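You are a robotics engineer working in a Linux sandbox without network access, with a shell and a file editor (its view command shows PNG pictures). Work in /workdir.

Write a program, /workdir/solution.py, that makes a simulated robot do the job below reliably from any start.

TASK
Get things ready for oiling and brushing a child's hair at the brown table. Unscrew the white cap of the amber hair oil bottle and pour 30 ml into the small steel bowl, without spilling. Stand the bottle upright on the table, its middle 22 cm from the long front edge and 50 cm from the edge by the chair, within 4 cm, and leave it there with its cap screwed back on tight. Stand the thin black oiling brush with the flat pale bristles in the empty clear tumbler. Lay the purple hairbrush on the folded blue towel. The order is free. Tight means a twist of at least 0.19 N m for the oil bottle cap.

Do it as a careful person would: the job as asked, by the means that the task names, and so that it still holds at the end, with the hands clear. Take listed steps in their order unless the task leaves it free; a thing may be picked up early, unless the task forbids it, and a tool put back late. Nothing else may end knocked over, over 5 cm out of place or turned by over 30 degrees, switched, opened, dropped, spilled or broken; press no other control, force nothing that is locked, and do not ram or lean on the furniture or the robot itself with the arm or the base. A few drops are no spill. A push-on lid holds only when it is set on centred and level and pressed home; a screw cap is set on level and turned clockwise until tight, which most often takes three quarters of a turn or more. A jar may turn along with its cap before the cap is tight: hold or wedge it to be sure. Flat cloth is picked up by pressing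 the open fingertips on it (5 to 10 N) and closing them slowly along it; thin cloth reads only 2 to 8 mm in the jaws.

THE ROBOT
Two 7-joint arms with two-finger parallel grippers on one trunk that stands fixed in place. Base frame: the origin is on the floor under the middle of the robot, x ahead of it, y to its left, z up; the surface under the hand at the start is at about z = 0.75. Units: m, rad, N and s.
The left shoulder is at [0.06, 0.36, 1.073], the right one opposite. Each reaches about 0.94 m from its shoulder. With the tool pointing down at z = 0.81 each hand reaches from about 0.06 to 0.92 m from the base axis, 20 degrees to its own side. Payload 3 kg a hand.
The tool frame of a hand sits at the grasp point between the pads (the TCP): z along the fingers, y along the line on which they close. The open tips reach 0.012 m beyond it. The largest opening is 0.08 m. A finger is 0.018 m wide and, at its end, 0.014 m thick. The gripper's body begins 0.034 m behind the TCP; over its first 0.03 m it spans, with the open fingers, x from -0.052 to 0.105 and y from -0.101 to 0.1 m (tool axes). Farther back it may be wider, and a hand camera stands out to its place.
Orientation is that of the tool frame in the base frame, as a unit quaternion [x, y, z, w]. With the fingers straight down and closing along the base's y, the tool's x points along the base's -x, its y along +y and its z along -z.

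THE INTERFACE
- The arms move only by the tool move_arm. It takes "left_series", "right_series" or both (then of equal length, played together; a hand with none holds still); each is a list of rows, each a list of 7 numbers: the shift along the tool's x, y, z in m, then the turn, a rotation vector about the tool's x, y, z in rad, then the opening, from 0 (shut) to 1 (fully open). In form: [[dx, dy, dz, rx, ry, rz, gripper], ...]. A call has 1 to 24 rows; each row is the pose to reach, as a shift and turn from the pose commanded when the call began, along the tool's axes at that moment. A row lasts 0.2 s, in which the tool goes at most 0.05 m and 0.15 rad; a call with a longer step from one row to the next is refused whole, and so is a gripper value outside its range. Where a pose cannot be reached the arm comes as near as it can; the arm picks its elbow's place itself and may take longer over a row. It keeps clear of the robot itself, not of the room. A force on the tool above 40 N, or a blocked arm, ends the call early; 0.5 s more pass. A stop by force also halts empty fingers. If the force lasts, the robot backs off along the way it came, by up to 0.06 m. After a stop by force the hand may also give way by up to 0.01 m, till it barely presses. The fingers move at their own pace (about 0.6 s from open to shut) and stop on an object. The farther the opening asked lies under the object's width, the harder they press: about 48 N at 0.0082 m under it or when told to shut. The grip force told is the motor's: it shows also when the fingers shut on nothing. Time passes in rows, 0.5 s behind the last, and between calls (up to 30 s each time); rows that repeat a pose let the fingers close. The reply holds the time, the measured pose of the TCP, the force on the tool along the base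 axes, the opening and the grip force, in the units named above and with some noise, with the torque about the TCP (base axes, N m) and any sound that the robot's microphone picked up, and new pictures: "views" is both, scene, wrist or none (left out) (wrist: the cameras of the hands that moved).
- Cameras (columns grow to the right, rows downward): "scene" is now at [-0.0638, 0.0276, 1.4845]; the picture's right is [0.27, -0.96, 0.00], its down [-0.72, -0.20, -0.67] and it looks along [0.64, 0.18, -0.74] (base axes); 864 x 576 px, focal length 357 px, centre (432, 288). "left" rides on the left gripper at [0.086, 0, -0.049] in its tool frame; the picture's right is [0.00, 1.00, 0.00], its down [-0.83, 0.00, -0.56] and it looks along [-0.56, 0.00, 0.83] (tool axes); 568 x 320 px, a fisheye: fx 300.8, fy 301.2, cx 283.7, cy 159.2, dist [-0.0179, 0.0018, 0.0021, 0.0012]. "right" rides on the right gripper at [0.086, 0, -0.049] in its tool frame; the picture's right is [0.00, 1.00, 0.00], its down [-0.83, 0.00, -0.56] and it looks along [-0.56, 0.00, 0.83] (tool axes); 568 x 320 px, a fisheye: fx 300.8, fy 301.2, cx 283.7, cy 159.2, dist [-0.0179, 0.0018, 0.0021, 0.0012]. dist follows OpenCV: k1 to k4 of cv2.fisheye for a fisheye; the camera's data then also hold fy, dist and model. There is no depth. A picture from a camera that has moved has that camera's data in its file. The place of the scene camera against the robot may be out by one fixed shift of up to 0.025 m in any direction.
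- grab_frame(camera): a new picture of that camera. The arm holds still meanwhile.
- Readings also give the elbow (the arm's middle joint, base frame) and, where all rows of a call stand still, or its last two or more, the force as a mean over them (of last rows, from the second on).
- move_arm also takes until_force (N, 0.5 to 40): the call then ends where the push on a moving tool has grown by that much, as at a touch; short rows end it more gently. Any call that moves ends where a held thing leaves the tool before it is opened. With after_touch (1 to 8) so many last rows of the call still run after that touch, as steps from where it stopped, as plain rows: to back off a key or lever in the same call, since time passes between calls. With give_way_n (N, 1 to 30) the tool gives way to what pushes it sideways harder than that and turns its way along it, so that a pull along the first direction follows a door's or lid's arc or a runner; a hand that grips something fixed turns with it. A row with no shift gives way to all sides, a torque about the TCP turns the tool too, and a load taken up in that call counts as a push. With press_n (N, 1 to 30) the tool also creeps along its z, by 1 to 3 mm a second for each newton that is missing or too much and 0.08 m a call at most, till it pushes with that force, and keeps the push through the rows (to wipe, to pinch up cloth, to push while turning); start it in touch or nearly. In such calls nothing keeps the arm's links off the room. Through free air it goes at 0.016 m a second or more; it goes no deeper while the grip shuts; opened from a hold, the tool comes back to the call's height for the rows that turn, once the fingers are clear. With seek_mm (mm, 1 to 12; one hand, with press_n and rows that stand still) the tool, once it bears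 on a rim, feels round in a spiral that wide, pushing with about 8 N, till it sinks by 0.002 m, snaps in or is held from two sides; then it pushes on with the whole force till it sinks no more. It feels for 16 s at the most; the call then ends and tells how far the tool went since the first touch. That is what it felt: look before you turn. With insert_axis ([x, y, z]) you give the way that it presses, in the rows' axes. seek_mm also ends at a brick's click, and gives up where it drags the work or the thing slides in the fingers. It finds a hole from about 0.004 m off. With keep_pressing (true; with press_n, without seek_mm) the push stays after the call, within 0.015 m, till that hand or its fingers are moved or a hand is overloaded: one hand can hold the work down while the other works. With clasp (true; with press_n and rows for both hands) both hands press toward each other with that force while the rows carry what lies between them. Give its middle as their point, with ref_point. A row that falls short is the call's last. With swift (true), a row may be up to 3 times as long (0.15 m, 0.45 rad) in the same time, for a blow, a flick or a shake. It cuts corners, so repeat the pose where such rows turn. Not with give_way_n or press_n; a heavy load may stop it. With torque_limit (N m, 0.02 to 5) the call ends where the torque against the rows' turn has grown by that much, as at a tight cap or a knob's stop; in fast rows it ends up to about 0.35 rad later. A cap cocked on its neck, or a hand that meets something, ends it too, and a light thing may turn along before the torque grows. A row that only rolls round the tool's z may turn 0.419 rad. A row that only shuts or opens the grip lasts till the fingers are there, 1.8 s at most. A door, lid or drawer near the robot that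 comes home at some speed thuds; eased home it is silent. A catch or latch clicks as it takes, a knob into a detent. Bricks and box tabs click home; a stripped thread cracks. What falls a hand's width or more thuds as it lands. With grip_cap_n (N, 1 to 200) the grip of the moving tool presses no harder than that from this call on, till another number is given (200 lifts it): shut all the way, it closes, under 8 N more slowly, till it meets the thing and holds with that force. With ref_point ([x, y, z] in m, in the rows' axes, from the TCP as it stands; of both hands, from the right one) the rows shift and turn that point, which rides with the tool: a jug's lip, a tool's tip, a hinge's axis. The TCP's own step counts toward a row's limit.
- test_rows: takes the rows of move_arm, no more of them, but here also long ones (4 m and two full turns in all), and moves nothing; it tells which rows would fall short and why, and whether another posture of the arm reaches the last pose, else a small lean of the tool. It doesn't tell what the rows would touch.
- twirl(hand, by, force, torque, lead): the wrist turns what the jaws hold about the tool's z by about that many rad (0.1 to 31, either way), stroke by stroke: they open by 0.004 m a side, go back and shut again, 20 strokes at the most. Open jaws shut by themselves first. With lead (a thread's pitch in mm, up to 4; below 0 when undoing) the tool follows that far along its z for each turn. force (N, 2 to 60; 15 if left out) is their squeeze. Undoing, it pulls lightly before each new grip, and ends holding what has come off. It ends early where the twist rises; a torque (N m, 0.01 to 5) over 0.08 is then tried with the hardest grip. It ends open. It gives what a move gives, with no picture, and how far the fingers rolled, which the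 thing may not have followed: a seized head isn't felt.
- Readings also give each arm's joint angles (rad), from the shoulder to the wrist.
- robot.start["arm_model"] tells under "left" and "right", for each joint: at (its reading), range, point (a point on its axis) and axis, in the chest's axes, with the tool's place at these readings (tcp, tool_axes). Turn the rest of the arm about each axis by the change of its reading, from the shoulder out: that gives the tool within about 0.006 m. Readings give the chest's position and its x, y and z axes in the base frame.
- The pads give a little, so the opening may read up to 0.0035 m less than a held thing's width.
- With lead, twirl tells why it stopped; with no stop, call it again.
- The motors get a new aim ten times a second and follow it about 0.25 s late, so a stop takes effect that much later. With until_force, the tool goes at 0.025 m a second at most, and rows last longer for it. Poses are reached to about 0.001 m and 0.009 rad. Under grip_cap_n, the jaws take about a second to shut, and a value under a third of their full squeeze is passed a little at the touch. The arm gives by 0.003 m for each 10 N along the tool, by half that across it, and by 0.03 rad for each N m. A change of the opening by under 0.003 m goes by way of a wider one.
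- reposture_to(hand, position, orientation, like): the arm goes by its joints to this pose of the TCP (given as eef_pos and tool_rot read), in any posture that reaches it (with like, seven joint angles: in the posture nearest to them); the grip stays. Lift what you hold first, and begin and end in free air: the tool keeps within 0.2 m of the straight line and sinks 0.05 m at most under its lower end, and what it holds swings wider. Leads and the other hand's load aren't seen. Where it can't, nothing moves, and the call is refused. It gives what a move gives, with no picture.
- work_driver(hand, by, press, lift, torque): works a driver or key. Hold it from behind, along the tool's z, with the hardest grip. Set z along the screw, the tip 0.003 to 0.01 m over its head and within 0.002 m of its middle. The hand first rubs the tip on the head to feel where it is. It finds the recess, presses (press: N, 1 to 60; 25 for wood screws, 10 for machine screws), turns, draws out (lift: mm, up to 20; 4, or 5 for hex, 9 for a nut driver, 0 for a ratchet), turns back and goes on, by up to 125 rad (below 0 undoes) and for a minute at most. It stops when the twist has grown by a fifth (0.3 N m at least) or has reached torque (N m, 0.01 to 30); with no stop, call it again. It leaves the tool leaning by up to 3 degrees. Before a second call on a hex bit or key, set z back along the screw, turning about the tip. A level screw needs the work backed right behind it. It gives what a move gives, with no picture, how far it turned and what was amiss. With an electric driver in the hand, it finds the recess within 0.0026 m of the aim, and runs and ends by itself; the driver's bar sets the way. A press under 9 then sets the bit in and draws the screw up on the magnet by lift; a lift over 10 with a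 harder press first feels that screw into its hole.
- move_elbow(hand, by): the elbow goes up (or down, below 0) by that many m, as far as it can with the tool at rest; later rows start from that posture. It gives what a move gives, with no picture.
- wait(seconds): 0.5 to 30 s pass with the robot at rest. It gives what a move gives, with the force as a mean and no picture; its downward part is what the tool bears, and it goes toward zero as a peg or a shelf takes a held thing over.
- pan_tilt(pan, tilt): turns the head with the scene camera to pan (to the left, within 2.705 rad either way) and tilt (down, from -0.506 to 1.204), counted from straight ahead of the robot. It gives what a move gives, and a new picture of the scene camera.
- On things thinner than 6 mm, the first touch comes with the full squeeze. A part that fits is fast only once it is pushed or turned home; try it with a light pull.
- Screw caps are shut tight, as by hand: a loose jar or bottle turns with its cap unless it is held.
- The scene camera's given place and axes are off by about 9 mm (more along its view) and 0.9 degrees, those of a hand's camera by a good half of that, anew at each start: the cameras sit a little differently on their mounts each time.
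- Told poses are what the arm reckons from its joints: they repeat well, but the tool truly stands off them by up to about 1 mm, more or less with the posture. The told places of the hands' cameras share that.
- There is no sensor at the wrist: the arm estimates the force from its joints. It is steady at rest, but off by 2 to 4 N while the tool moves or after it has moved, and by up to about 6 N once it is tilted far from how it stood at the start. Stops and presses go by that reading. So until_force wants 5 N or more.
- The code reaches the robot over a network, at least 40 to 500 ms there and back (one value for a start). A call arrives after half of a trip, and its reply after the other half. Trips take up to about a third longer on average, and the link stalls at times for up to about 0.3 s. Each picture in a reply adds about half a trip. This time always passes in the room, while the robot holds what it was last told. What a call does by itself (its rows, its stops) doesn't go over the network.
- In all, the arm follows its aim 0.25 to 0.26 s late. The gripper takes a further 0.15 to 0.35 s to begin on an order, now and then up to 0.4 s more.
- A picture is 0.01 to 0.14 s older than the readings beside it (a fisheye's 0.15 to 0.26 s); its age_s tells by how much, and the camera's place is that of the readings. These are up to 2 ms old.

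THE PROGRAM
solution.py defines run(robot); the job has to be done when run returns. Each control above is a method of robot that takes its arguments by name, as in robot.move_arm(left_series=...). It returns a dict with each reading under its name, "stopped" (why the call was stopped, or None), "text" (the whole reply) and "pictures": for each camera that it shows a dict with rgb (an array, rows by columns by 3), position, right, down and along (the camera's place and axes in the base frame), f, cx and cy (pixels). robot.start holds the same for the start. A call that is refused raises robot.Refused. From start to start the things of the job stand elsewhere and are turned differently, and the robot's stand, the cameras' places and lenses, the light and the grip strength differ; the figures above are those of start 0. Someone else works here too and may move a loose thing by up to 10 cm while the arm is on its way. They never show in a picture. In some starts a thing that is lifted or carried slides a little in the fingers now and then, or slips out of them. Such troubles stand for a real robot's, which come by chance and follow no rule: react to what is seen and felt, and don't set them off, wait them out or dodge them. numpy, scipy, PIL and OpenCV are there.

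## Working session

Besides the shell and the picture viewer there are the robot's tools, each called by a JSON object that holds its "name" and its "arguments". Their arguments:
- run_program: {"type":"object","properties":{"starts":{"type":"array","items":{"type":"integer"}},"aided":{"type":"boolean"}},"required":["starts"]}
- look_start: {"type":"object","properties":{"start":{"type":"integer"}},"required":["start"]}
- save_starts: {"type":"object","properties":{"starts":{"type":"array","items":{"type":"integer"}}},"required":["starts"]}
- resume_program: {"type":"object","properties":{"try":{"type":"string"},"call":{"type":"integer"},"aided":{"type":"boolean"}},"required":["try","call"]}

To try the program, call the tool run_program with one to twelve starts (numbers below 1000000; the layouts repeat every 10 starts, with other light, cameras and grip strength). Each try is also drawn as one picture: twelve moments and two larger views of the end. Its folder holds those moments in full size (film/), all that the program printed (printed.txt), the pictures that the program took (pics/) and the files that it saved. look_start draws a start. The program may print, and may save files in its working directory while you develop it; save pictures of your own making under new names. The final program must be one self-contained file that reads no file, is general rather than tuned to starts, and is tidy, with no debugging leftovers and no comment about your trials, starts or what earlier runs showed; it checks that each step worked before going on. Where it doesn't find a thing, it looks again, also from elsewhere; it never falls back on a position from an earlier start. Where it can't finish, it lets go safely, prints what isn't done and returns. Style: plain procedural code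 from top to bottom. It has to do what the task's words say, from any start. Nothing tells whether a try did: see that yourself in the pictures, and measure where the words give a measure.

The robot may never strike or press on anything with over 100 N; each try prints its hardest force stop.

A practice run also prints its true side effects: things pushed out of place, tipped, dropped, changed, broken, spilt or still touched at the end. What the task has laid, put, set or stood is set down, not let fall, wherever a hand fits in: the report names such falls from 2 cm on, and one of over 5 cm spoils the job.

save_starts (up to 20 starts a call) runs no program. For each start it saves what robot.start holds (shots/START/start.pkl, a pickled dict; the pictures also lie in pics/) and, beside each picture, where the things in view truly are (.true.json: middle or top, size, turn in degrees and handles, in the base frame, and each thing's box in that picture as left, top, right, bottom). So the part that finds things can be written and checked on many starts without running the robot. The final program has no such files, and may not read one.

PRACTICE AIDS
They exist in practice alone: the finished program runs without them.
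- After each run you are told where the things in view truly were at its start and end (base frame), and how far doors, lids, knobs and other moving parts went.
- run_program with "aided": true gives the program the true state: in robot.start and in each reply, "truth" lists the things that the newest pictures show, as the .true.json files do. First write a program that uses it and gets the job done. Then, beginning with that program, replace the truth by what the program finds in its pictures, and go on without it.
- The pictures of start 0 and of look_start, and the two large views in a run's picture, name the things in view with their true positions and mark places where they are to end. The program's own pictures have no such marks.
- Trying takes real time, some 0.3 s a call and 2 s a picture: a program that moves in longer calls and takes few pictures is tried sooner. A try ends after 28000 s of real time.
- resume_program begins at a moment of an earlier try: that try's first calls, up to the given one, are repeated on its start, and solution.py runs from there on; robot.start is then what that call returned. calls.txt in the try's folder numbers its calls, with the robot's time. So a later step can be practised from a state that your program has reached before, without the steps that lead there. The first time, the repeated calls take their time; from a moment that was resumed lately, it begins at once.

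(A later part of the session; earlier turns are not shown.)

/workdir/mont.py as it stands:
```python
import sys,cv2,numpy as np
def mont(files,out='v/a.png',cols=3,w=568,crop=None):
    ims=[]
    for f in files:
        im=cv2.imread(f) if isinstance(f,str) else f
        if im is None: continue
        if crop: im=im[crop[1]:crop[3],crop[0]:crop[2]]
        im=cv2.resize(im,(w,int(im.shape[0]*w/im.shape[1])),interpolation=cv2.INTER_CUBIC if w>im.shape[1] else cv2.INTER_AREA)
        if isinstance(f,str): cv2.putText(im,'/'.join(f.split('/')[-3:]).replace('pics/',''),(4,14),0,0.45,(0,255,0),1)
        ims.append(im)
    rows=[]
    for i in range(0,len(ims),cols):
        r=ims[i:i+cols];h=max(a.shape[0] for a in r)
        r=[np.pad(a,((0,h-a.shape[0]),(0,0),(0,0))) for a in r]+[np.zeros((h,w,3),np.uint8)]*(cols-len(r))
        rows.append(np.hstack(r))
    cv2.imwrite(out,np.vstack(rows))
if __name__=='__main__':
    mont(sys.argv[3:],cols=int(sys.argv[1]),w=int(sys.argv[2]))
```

View /workdir/v/a.png

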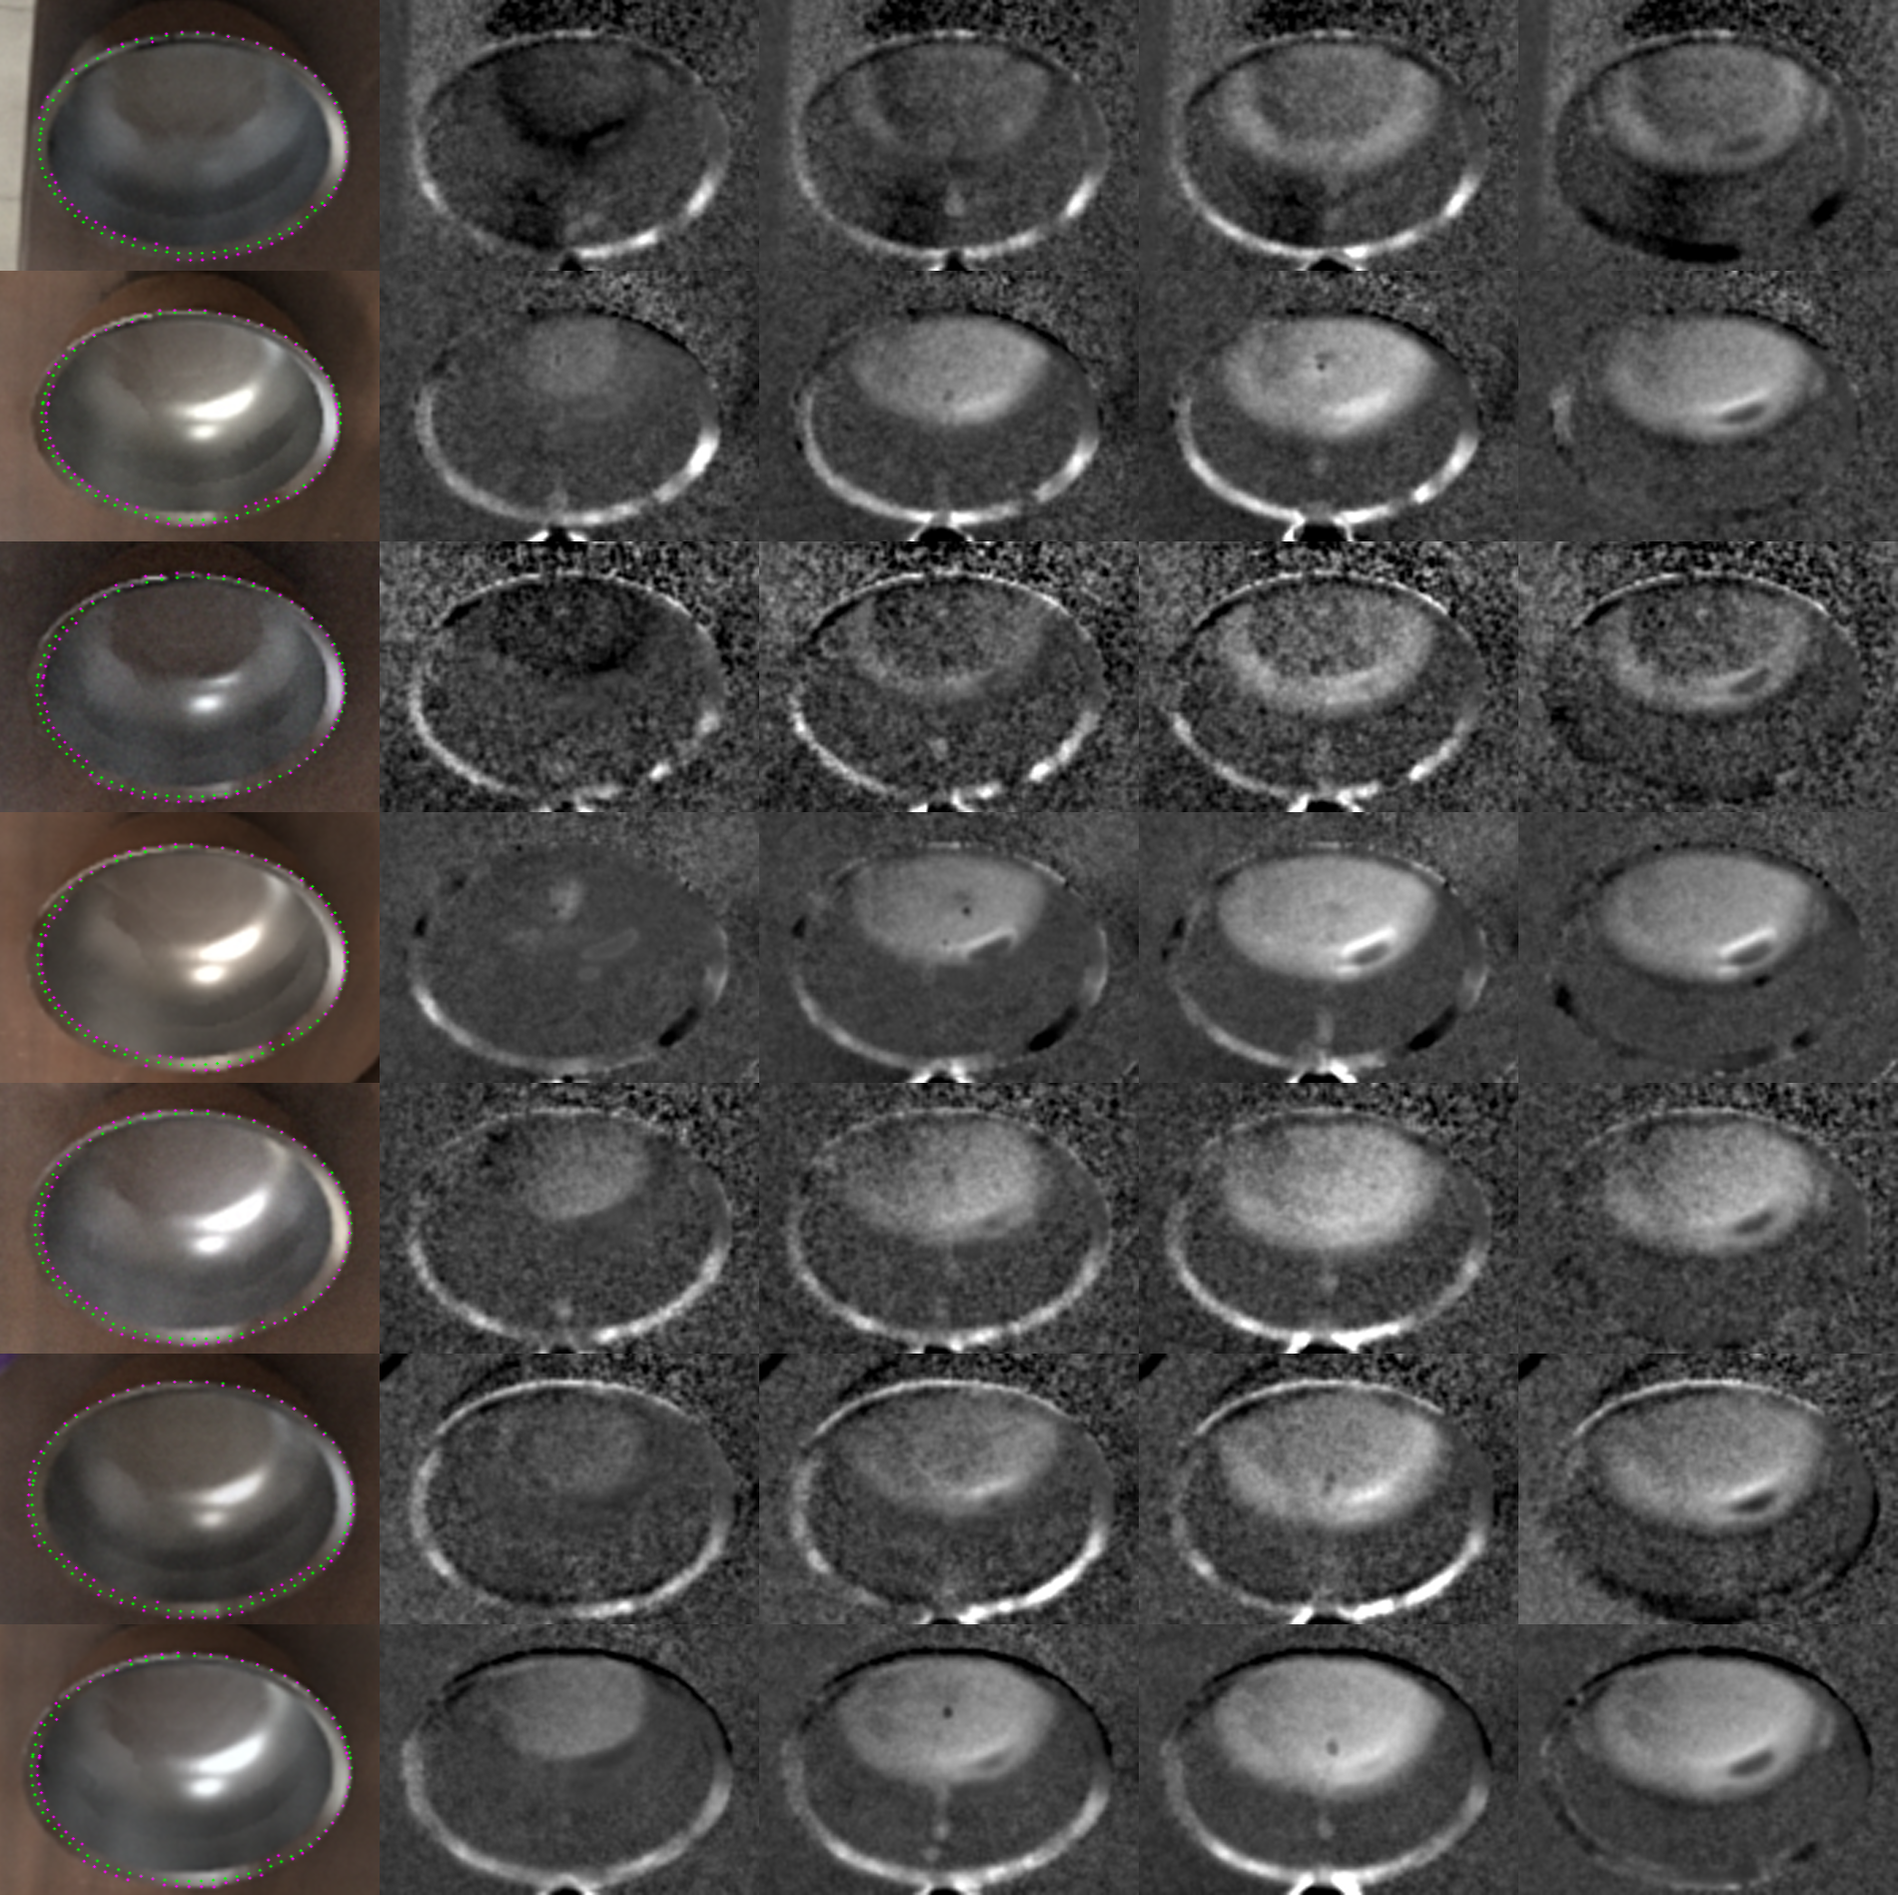

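```bash
cd /workdir; ls; ls runs; wc -l src/*.py *.py
```

```text
base.py
dev.py
exp1.py
exp2.py
exp3.py
exp4.py
exp5.py
kin.py
mont.py
pics
runs
shots
solution.py
src
start0
summ.py
t1.py
t10.py
t11.py
t12.py
t13.py
t14.py
t15.py
t16.py
t17.py
t18.py
t19.py
t2.py
t2b.py
t3.py
t4.py
t5.py
t6.py
t7.py
t8.py
t9.py
v
v_cam.py
002_start1
003_start4
004_start4
005_start4
006_start0
007_start1
007_start2
007_start3
007_start4
007_start5
007_start6
007_start7
007_start8
007_start9
008_start5
   26 src/a_head.py
  199 src/b_cam.py
  131 src/c_find.py
   92 src/d_fit.py
   76 base.py
   23 dev.py
   22 exp1.py
   30 exp2.py
   29 exp3.py
  122 exp4.py
   14 exp5.py
   49 kin.py
   18 mont.py
   90 solution.py
    9 summ.py
    7 t1.py
   15 t10.py
   23 t11.py
   14 t12.py
   16 t13.py
   11 t14.py
   16 t15.py
   14 t16.py
   13 t17.py
   11 t18.py
   16 t19.py
    7 t2.py
    8 t2b.py
   26 t3.py
   55 t4.py
   35 t5.py
    9 t6.py
   27 t7.py
   19 t8.py
   13 t9.py
  161 v_cam.py
 1446 total
```

```bash
cd /workdir; cat src/a_head.py src/b_cam.py
```

```text
"""Gets a table ready for oiling and brushing hair.

The hand cameras survey the table.  The hairbrush then goes onto the towel and the oiling
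brush into the tumbler.  Last, the left hand passes the bottle to the right hand, unscrews the
cap and watches the bowl while the right hand pours, screws the cap back on and stands the
bottle on its place.  Units are m, s, N and ml; angles are in degrees unless named otherwise.
"""
import cv2
import numpy as np
from scipy.optimize import least_squares
from scipy.spatial.transform import Rotation as Rot

TABLE = 0.75
BOTTLE_PLACE = np.array([0.22, 0.498])      # from the front edge and from the edge by the chair
UP = np.array([0.0, 0.0, 1.0])
HANDS = ('left', 'right')

NOW = {}        # the newest readings
GRIP = {}       # the opening last asked of each hand
MOUNT = {}      # shift and turn of each hand camera against its told pose
PLACES = {}     # x, y and heading of the things, as last seen


class Trouble(Exception):
    """A step could not be done."""


# ---------------------------------------------------------------- cameras

def ramp(values, none, full):
    return np.clip((values - none) / (full - none), 0, 1).astype(np.float32)


def softened(errors):
    """Errors shrunk so that gross ones count little in a least-squares fit."""
    return np.sign(errors) * np.sqrt(np.log1p(errors ** 2))


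def make_view(hand, picture, readings):
    """A hand camera's picture with its told pose, its lens and its maps of the telling colours."""
    rgb = np.ascontiguousarray(picture['rgb']).astype(np.float32)
    logs = np.log(cv2.GaussianBlur(rgb, (0, 0), 0.7) + 10)
    red, blue = logs[..., 0] - logs[..., 1], logs[..., 2] - logs[..., 1]
    light = logs.mean(2) - np.median(logs[:230].mean(2))
    grey = ramp(np.abs(red), 0.17, 0.07) * ramp(np.abs(blue + 0.03), 0.25, 0.15)
    axes = np.array([picture['right'], picture['down'], picture['along']]).T
    return dict(hand=hand, rgb=rgb, opening=readings[hand + '_opening'],
                tcp=np.array(readings[hand + '_eef_pos'], float),
                tool=Rot.from_quat(readings[hand + '_tool_rot']).as_matrix(),
                told_at=np.array(picture['position'], float), told_axes=Rot.from_matrix(axes).as_matrix(),
                focal=np.array([picture['f'], picture['fy']]),
                centre=np.array([picture['cx'], picture['cy']]), dist=np.array(picture['dist'], float),
                light=light, grey=grey, pale=ramp(light, -0.1, 0.8) * ramp(red, 0.25, 0.12),
                black=grey * ramp(light, 0.7, 0.2), hollow=ramp(light, -0.3, -1.3),
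                purple=ramp(red, 0.05, 0.2) * ramp(blue, 0.1, 0.4),
                blue=ramp(red, -0.04, -0.16) * ramp(blue, 0.1, 0.25),
                amber=ramp(red, 0.28, 0.44) * ramp(blue, -0.28, -0.55),
                wood=ramp(red, 0.08, 0.15) * ramp(blue, -0.5, -0.35) * ramp(light, 0.7, 0.4))


def camera_pose(view, mount=None):
    """Place and axes of the camera, corrected for how it sits on its mount."""
    mount = MOUNT[view['hand']] if mount is None else mount
    axes = view['told_axes']
    return view['told_at'] + axes @ mount[:3], axes @ Rot.from_rotvec(mount[3:]).as_matrix()


def lens_factor(view, angle):
    a2, k = angle * angle, view['dist']
    return 1 + a2 * (k[0] + a2 * (k[1] + a2 * (k[2] + a2 * k[3])))


def project(view, points, mount=None):
    """Pixels of base-frame points."""
    at, axes = camera_pose(view, mount)
    local = (np.asarray(points) - at) @ axes
    off_axis = np.hypot(local[..., 0], local[..., 1]) + 1e-12
    angle = np.arctan2(off_axis, local[..., 2])
    scale = angle * lens_factor(view, np.minimum(angle, 1.3)) / off_axis
    return view['centre'] + view['focal'] * local[..., :2] * scale[..., None]


def sample(image, pixels):
    """Values of an image at sub-pixel places."""
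    flat = np.asarray(pixels, np.float32).reshape(-1, 2)
    padded = np.resize(flat, (len(flat) // 1024 + 1, 1024, 2))
    values = cv2.remap(image, padded, None, cv2.INTER_LINEAR, borderMode=cv2.BORDER_REPLICATE)
    return values.reshape(-1, *image.shape[2:])[:len(flat)].reshape(pixels.shape[:-1] + image.shape[2:])


def in_picture(view, pixels):
    return ((pixels > 2) & (pixels < np.array(view['rgb'].shape[1::-1]) - 3)).all(-1)


def finger_corners(view):
    """Base-frame places of the corners where the black pads meet the grey fingers."""
    side = view['opening'] / 2 + 0.00985
    return view['tcp'] + np.array([[0.009, -side, -0.00406], [0.009, side, -0.00406]]) @ view['tool'].T


def in_sight(view, pixels):
    """Inside the picture and not behind the hand's own fingers."""
    (left, row), (right, _) = project(view, finger_corners(view))
    u, below = pixels[..., 0], pixels[..., 1] - row
    outside = np.maximum(left - u, u - right)
    return in_picture(view, pixels) & ~((below > -45) & (outside > -54) & (outside < 65 + 1.2 * below))


def grid(centre, half, cell):
    """Square-celled grid of base x (rows) and y (columns) round a centre."""
    counts = np.round(np.broadcast_to(half, 2) / cell)
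    xs, ys = (centre[i] + np.arange(-counts[i], counts[i] + 1) * cell for i in (0, 1))
    return np.stack(np.meshgrid(xs, ys, indexing='ij'), -1)


def lifted(xy, z):
    xy = np.asarray(xy, float)[..., :2]
    return np.concatenate([xy, np.broadcast_to(z, xy.shape[:-1])[..., None]], -1)


def plan_view(view, kind, cells, z):
    """One of a view's maps laid onto the level plane at height z, and how well it is seen there."""
    points = lifted(cells, z)
    pixels = project(view, points)
    rays = camera_pose(view)[0] - points
    steepness = rays[..., 2] / np.linalg.norm(rays, axis=-1)
    return sample(view[kind], pixels), in_sight(view, pixels) * ramp(steepness, 0.45, 1.0) ** 2


def peak_offset(three):
    """Sub-sample place of a peak from the three values round it."""
    return 0.5 * (three[0] - three[2]) / np.minimum(three[0] - 2 * three[1] + three[2], -1e-9)


def best_match(image, patch):
    """Sub-pixel row and column of a patch's best place in an image, its score and its sharpness."""
    score = cv2.matchTemplate(image, patch, cv2.TM_CCOEFF_NORMED)
    r, c = np.unravel_index(score.argmax(), score.shape)
    if not (0 < r < score.shape[0] - 1 and 0 < c < score.shape[1] - 1):
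        return None, 0, 0
    near = score[r - 1:r + 2, c - 1:c + 2]
    twist = (near[0, 0] + near[2, 2] - near[0, 2] - near[2, 0]) / 4
    bend = -np.array([[np.diff(near[:, 1], 2)[0], twist], [twist, np.diff(near[1], 2)[0]]])
    slope = np.array([near[2, 1] - near[0, 1], near[1, 2] - near[1, 0]]) / 2
    sharpness = np.linalg.eigvalsh(bend)[0]
    if sharpness < 0.01:
        return None, 0, 0
    return np.array([r, c]) + np.linalg.solve(bend, slope), score[r, c], sharpness


def see_finger_corners(views):
    """Pixels of the two finger corners in one camera's views, or None."""
    steady = np.median([view['rgb'].mean(2) for view in views], axis=0).astype(np.float32)
    down, across = np.mgrid[-8:9, -8:9]
    found = []
    for side, guess in zip((1, -1), project(views[0], finger_corners(views[0]))):
        inside_pad = np.minimum(0.927 * side * across + 0.375 * down, 0.809 * side * across - 0.588 * down)
        u, v = np.round(guess).astype(int) - 50
        place, score, _ = best_match(steady[v:v + 101, u:u + 101], ramp(inside_pad, 1, -1))
        if score < 0.8:
            return None
        found.append(place[::-1] + (u + 8, v + 8))
    return np.array(found)


def match_views(views, reach):
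    """Pairs of rays, in their cameras' axes, to the same small marks on the table."""
    cell, half = 0.0015, 8
    span = half + reach
    cells = grid((0.6, 0.0), (0.3, 0.55), cell)
    maps = []
    for view in views:
        light, weight = plan_view(view, 'light', cells, TABLE)
        seen = cv2.erode((weight > 0.2).astype(np.uint8), np.ones((2 * span + 1,) * 2), borderValue=0)
        maps.append((light - cv2.GaussianBlur(light, (0, 0), 6), seen))
    poses = [camera_pose(view) for view in views]
    index, rays = [], []
    for i, (first, seen) in enumerate(maps):
        corners = cv2.goodFeaturesToTrack(first, 200, 0.002, 8, mask=seen, blockSize=9)
        for c, r in [] if corners is None else corners[:, 0].astype(int):
            for j, (second, also_seen) in enumerate(maps):
                if j == i or not also_seen[r, c]:
                    continue
                place, score, sharpness = best_match(second[r - span:r + span + 1, c - span:c + span + 1],
                                                     first[r - half:r + half + 1, c - half:c + half + 1])
                if score > 0.8 and sharpness > 0.035:
                    spots = cells[r, c], cells[r, c] + (place - reach) * cell
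                    index.append((i, j))
                    rays.append([(lifted(spot, TABLE) - poses[k][0]) @ poses[k][1]
                                 for k, spot in zip((i, j), spots)])
    return np.array(index, int).reshape(-1, 2), np.array(rays).reshape(-1, 2, 3)


def calibrate(views):
    """Finds how the cameras sit on the hands, from the fingers and from marks seen in several views."""
    own = {hand: [view for view in views if view['hand'] == hand] for hand in HANDS}
    corners = {hand: see_finger_corners(own[hand]) for hand in HANDS}

    def misfit(x):
        mounts = dict(zip(HANDS, x.reshape(2, 6)))
        poses = [camera_pose(view, mounts[view['hand']]) for view in views]
        at, axes = (np.array(part)[index] for part in zip(*poses))
        ways = np.einsum('nsij,nsj->nsi', axes, rays)
        slope = ways[..., :2] / ways[..., 2:]
        spots = at[..., :2] + slope * (TABLE - at[..., 2:])
        gap, parallax = spots[:, 0] - spots[:, 1], slope[:, 0] - slope[:, 1]
        size = np.linalg.norm(parallax, axis=1) + 1e-9
        across = (gap[:, 0] * parallax[:, 1] - gap[:, 1] * parallax[:, 0]) / size
        along = (gap * parallax).sum(1) / size + 0.002 * size
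        marks = np.r_[across, along * 0.001 / np.hypot(0.001, 0.006 * size)] / 0.001
        parts = [softened(marks) * np.sqrt(100 / (len(index) + 100)), x / 0.007]
        for hand in HANDS:
            if corners[hand] is not None:
                pixels = [project(view, finger_corners(view), mounts[hand]) for view in own[hand]]
                parts.append((np.mean(pixels, axis=0) - corners[hand]).ravel() / 0.5)
        return np.concatenate(parts)

    index, rays = np.zeros((0, 2), int), np.zeros((0, 2, 3))
    for reach in (None, 8, 4):
        if reach:
            index, rays = match_views(views, reach)
        fit = least_squares(misfit, np.r_[MOUNT['left'], MOUNT['right']], x_scale=0.005, max_nfev=40)
        MOUNT.update(zip(HANDS, fit.x.reshape(2, 6)))
    return len(index) > 100 and all(corners[hand] is not None for hand in HANDS)
```

```bash
cd /workdir; cat src/c_find.py src/d_fit.py dev.py
```

```text
# ---------------------------------------------------------------- finding things on the table

def sides(xs, half_widths, inset=0.0, count=12):
    """Points along both sides of a shape that is symmetric about its x axis."""
    x = np.linspace(xs[0], xs[-1], count)
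    y = np.interp(x, xs, half_widths) - inset
    return np.r_[np.c_[x, y], np.c_[x, -y]]


def box(x0, x1, half_width, count=8):
    ends = sides([-half_width, half_width], [(x1 - x0) / 2] * 2, count=count)[:, ::-1] + ((x0 + x1) / 2, 0)
    return np.r_[sides([x0, x1], [half_width] * 2, count=count), ends]


def ring(radius, count=32):
    angles = np.arange(count) * 2 * np.pi / count
    return radius * np.c_[np.cos(angles), np.sin(angles)]


def corner(inset):
    """Points along the table's front and right edges, as seen from the bottle's place on it."""
    return np.r_[np.c_[np.full(40, inset), np.linspace(0.03, 0.9, 40)],
                 np.c_[np.linspace(0.03, 0.45, 40), np.full(40, inset)]] - BOTTLE_PLACE


HANDLE = [-0.105, -0.07, -0.02, 0.005], [0.0125, 0.014, 0.0115, 0.027]
PADDLE = [0.02, 0.055, 0.10], [0.03, 0.034, 0.027]
TAIL = [-0.08, 0.02, 0.043, 0.052], [0.003, 0.006, 0.017, 0.017]

# For each thing: the headings to try, the least score that counts as found, and what it looks
# like from above: (colour map, height, points in its own axes, weight).  Its x points to its head.
LOOKS = {
    'table': (np.arange(-12, 13, 2), 0.4, [
        ('wood', TABLE, corner(0.004), 0.5), ('wood', TABLE, corner(0.02), 0.5),
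        ('wood', TABLE, corner(-0.004), -0.5), ('wood', TABLE, corner(-0.02), -0.5)]),
    'towel': (np.arange(0, 180, 10), 0.5, [
        ('blue', 0.8, box(-0.09, 0.09, 0.06), 0.5), ('blue', 0.8, box(-0.11, 0.11, 0.08), 0.5),
        ('blue', 0.8, box(-0.125, 0.125, 0.094), -0.3), ('blue', 0.8, box(-0.145, 0.145, 0.114), -0.3)]),
    'hairbrush': (np.arange(0, 360, 6), 0.45, [
        ('purple', 0.763, sides(*HANDLE, 0.003), 0.7), ('purple', 0.763, sides(*HANDLE, -0.003), -0.7),
        ('purple', 0.763, sides(*PADDLE, 0.003), 0.15), ('purple', 0.763, sides(*PADDLE, -0.004), -0.15),
        ('purple', 0.763, np.array([[-0.113, 0.0]]), 0.15), ('purple', 0.763, np.array([[-0.121, 0.0]]), -0.15)]),
    'oiling brush': (np.arange(0, 360, 5), 0.4, [
        ('pale', 0.754, box(0.059, 0.081, 0.014, 4), 0.5), ('pale', 0.754, box(0.053, 0.087, 0.02, 4), -0.5),
        ('black', 0.754, sides(*TAIL, 0.0025), 0.5), ('black', 0.754, sides(*TAIL, -0.003), -0.5)]),
    'bottle': ([0], 0.5, [
        ('amber', 0.845, ring(0.019), 0.7), ('amber', 0.845, ring(0.028), -0.5),
        ('pale', 0.878, ring(0.009), 0.6), ('pale', 0.878, ring(0.018), -0.4)]),
    'fallen bottle': (np.arange(0, 360, 8), 0.45, [
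        ('amber', 0.772, box(0.02, 0.035, 0.016, 4), 0.4), ('amber', 0.772, box(-0.057, -0.052, 0.016, 4), 0.2),
        ('amber', 0.772, box(-0.068, 0.06, 0.028), -0.5),
        ('pale', 0.772, box(0.051, 0.065, 0.008, 4), 0.4), ('pale', 0.772, box(0.042, 0.075, 0.018, 4), -0.4)]),
    'bowl': ([0], 0.45, [
        ('grey', 0.788, ring(0.037), 0.6), ('grey', 0.788, ring(0.02), 0.4), ('grey', 0.788, ring(0.045), -0.6),
        ('grey', 0.788, ring(0.055), -0.4)]),
}


def turned(points, heading):
    c, s = np.cos(np.radians(heading)), np.sin(np.radians(heading))
    x, y = np.moveaxis(np.asarray(points, float)[..., :2], -1, 0)
    return np.stack([c * x - s * y, s * x + c * y], -1)


def fused(views, kind, cells, z):
    """The views' joint map of one colour on a level plane, times how surely it is seen; and that."""
    maps, weights = (np.array(part) for part in zip(*[plan_view(view, kind, cells, z) for view in views]))
    sure = np.minimum(weights.sum(0) / 0.05, 1)
    mean = (maps * weights).sum(0) / (weights.sum(0) + 1e-6)
    return cv2.GaussianBlur(np.dstack([mean * sure, sure]).astype(np.float32), (0, 0), 0.8)


def best_place(views, layers, centre, half, headings, cell, stride):
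    """Slides and turns a thing's look over an area; gives the best place and its score."""
    edge = int(max(np.linalg.norm(layer[2], axis=1).max() for layer in layers) / cell) + 2
    cells = grid(centre, np.asarray(half) + edge * cell, cell)
    rows, columns = np.array(cells.shape[:2]) - 2 * edge
    maps = {key: fused(views, key[0], cells, key[1]) for key in {layer[:2] for layer in layers}}
    best = None, -np.inf
    for heading in headings:
        score = 0
        for kind, z, points, weight in layers:
            starts = np.round(turned(points, heading) / cell).astype(int) + edge
            total = sum(maps[kind, z][r:r + rows:stride, c:c + columns:stride] for r, c in starts)
            doubt = 0.15 * (len(points) - total[..., 1])
            score = score + weight * (total[..., 0] + doubt * (weight < 0)) / (total[..., 1] + doubt)
        r, c = np.unravel_index(score.argmax(), score.shape)
        if score[r, c] > best[1]:
            best = np.r_[cells[edge + r * stride, edge + c * stride], heading], score[r, c]
    return best


def match(views, name, centre, half):
    """The place and heading at which a thing fits the views best, and its score."""
    headings, _, layers = LOOKS[name]
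    cell = 0.004 if name in ('table', 'towel') else 0.002
    place, _ = best_place(views, layers, centre, half, headings, cell, 2)
    near = np.unique(place[2] + np.ptp(headings[:2]) * np.linspace(-1, 1, 13))
    return best_place(views, layers, place, 5 * cell, near, cell / 2, 1)


def match_tumbler(views, centre, half):
    """The clear tumbler shows from above as a thin dark ring: its rim."""
    cell, size = 0.001, 39
    cells = grid(centre, np.asarray(half) + 0.045, cell)
    scores = []
    for view in views:
        light, weight = plan_view(view, 'light', cells, 0.842)
        light = cv2.GaussianBlur(light, (0, 0), 0.8)
        score = np.zeros_like(light)
        for way in ring(1.0, 36)[:18]:
            r, c = np.round(3.4 * way).astype(int)
            beside = np.minimum(np.roll(light, (r, c), (0, 1)), np.roll(light, (-r, -c), (0, 1)))
            line = cv2.dilate(ramp(beside - light, 0.02, 0.15) * (weight > 0.2), np.ones((3, 3)))
            r, c = np.round(size * way).astype(int)
            score += np.roll(line, (r, c), (0, 1)) + np.roll(line, (-r, -c), (0, 1))
        scores.append(cv2.dilate(score / 36, np.ones((3, 3))))
    joint = cv2.GaussianBlur(np.sort(scores, axis=0)[-2:].mean(0), (0, 0), 1.0)
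    best = np.unravel_index(joint.argmax(), joint.shape)
    return np.r_[cells[best], 0.0], joint[best]


def find(views, name, centre=(0.58, 0.0), half=(0.4, 0.72)):
    """Where in an area the views show a thing (x, y and heading), or None."""
    if name == 'tumbler':
        (place, score), least = match_tumbler(views, centre, half), 0.55
    else:
        (place, score), least = match(views, name, centre, half), LOOKS[name][1]
    return place if score > least else None


# ---------------------------------------------------------------- fitting round things closely

# Profiles (height along the axis, radius) and the colour map that each part shows up in.
SHOULDER = 'amber', [(0.078, 0.0213), (0.094, 0.0213), (0.099, 0.0203), (0.102, 0.018), (0.105, 0.0125)]
MOUTH = 'hollow', [(0.1215, 0), (0.1215, 0.0081), (0.122, 0.0081), (0.122, 0)]
CAP = 'pale', [(0.108, 0), (0.108, 0.012), (0.129, 0.012), (0.13, 0.011), (0.13, 0)]
RIM = 'grey', [(0.0375, 0), (0.0375, 0.04), (0.038, 0.04), (0.038, 0)]


def outline(profile, eye):
    """Points of a turned part on its outline as seen from eye, and their outward directions."""
    corners = np.array(profile, float)
    line = np.concatenate([np.linspace(a, b, int(np.linalg.norm(b - a) / 0.003) + 1, endpoint=False)
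                           for a, b in zip(corners, corners[1:])] + [corners[-1:]])
    middle, step = (line[1:] + line[:-1]) / 2, np.diff(line, axis=0)
    step /= np.linalg.norm(step, axis=1, keepdims=True)
    spokes = ring(1.0, 72)
    points = lifted(middle[:, 1, None, None] * spokes, middle[:, :1])
    normals = lifted(step[:, 0, None, None] * spokes, -step[:, 1:])
    facing = ((eye - points) * normals).sum(-1)
    found = []
    for axis, other in ((0, lifted(line[1:, 1, None, None] * spokes, line[1:, :1])), (1, None)):
        beyond = np.roll(facing, -1, axis)
        share = (np.abs(facing) / (np.abs(facing) + np.abs(beyond) + 1e-12))[..., None]
        flips = facing * beyond < 0
        if axis == 0:
            flips[-1] = False
        else:
            other = points + share * (np.roll(points, -1, 1) - points)
        found.append((other[flips], (normals + share * (np.roll(normals, -1, axis) - normals))[flips]))
    points, ways = (np.concatenate(part) for part in zip(*found))
    return points, ways / np.linalg.norm(ways, axis=1, keepdims=True)


def find_edges(view, kind, points, ways, reach):
    """Where the picture has the edges that are expected at these points: pixels, normals, found."""
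    pixels = project(view, points)
    normals = (project(view, points + 0.0005 * ways) - pixels) / 0.0005
    scale = np.linalg.norm(normals, axis=1)
    normals /= scale[:, None]
    span = np.maximum(scale * reach, 2.0)
    steps = np.arange(-2 * int(span.max()) - 6, 2 * int(span.max()) + 7) / 2
    lines = pixels[:, None] + steps[:, None] * normals[:, None]
    beside = normals[:, None, ::-1] * (1, -1)
    colour = sum(sample(view['rgb'], lines + k * beside) for k in (-1, 0, 1)) / 3
    shows = sample(view[kind], lines)
    strength = (np.linalg.norm(colour[:, 6:-4] - colour[:, 4:-6], axis=-1)
                + np.linalg.norm(colour[:, 7:-3] - colour[:, 3:-7], axis=-1))
    drop = shows[:, :-10] - shows[:, 10:]
    rating = np.sqrt(strength) * np.clip(drop, 0, 0.5) * (np.abs(steps[5:-5]) <= span[:, None])
    rows, best = np.arange(len(points)), np.clip(rating.argmax(1), 1, rating.shape[1] - 2)
    offset = steps[5 + best] + np.clip(peak_offset([strength[rows, best + k] for k in (-1, 0, 1)]), -1, 1) / 2
    found = (drop[rows, best] > 0.25) & (strength[rows, best] > 6)
    return pixels + offset[:, None] * normals, normals, found


def fit_round(views, parts, base, axes, freedom, reaches=(0.006, 0.003, 0.0015, 0.001)):
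    """Moves a round thing until its outline lies on the edges in the pictures.

    Its axis is the z of axes, through base.  Freedom tells how far it may be off, in shifts along
    and turns (rad) about these axes.  Gives the new base and axes and the share of the outline found.
    """
    def moved(x):
        turn = axes @ Rot.from_rotvec(x[3:] * freedom[3:]).as_matrix()
        return base + axes @ (x[:3] * freedom[:3]) + (axes - turn) @ middle, turn

    def gaps(x):
        at, turn = moved(x)
        return np.concatenate([((project(view, at + points @ turn.T) - edges) * normals).sum(1)
                               for view, points, edges, normals in marks])

    freedom, x = np.array(freedom, float), np.zeros(6)
    middle = np.mean([corner[0] for _, profile in parts for corner in profile]) * UP
    for reach in reaches:
        at, turn = moved(x)
        marks, expected = [], 1
        for view in views:
            for kind, profile in parts:
                points, ways = outline(profile, (camera_pose(view)[0] - at) @ turn)
                shown = in_picture(view, project(view, at + points @ turn.T))
                if shown.any():
                    points, ways = points[shown], ways[shown]
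                    edges, normals, found = find_edges(view, kind, at + points @ turn.T, ways @ turn.T, reach)
                    marks.append((view, points[found], edges[found], normals[found]))
                    expected += len(points)
        if sum(len(mark[1]) for mark in marks) < 12:
            return base, axes, 0.0
        slack = 0.6 + reach / 0.002
        x = least_squares(lambda x: np.r_[softened(gaps(x) / slack) * slack / 2, x], x).x
    return *moved(x), (np.abs(gaps(x)) < 1.5).sum() / expected

import pickle, time, sys, glob, os
from mont import mont
for f in sorted(glob.glob('/workdir/src/[a-d]_*.py')): exec(compile(open(f).read(),f,'exec'))
np.set_printoptions(precision=4,suppress=True,linewidth=200)
def zero(): MOUNT.update(left=np.zeros(6),right=np.zeros(6))
zero()
OLD=['runs/006_start0']+[f'runs/007_start{s}' for s in range(1,10)]
def load(d): return pickle.load(open(d+'/log.pkl','rb'))
def views(L,*tags):
    out=[]
    for l in L:
        if l['tag'] in tags or not tags:
            for c,p in l['pics'].items():
                if c=='scene': continue
                v=make_view(c,dict(p,rgb=cv2.imdecode(np.frombuffer(p['rgb'],np.uint8),1)),l['now']); v['tag']=l['tag']; v['truth']=l.get('all'); v['now']=l['now']; out.append(v)
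    return out
def cal(d,L=None):
    f=d+'/mount.npy'; zero()
    if not os.path.exists(f): calibrate(views(L or load(d),'survey')); np.save(f,np.array([MOUNT[h] for h in HANDS]))
    MOUNT.update(zip(HANDS,np.load(f)))
def bgr(a): return np.ascontiguousarray(np.clip(a[...,::-1],0,255).astype(np.uint8))
def dots(im,px,col=(0,255,0),k=1):
    for p in np.reshape(px,(-1,2)): cv2.circle(im,(int(round(((p[0]+.5)*k-.5)*8)),int(round(((p[1]+.5)*k-.5)*8))),8,col,-1,cv2.LINE_AA,3)
```

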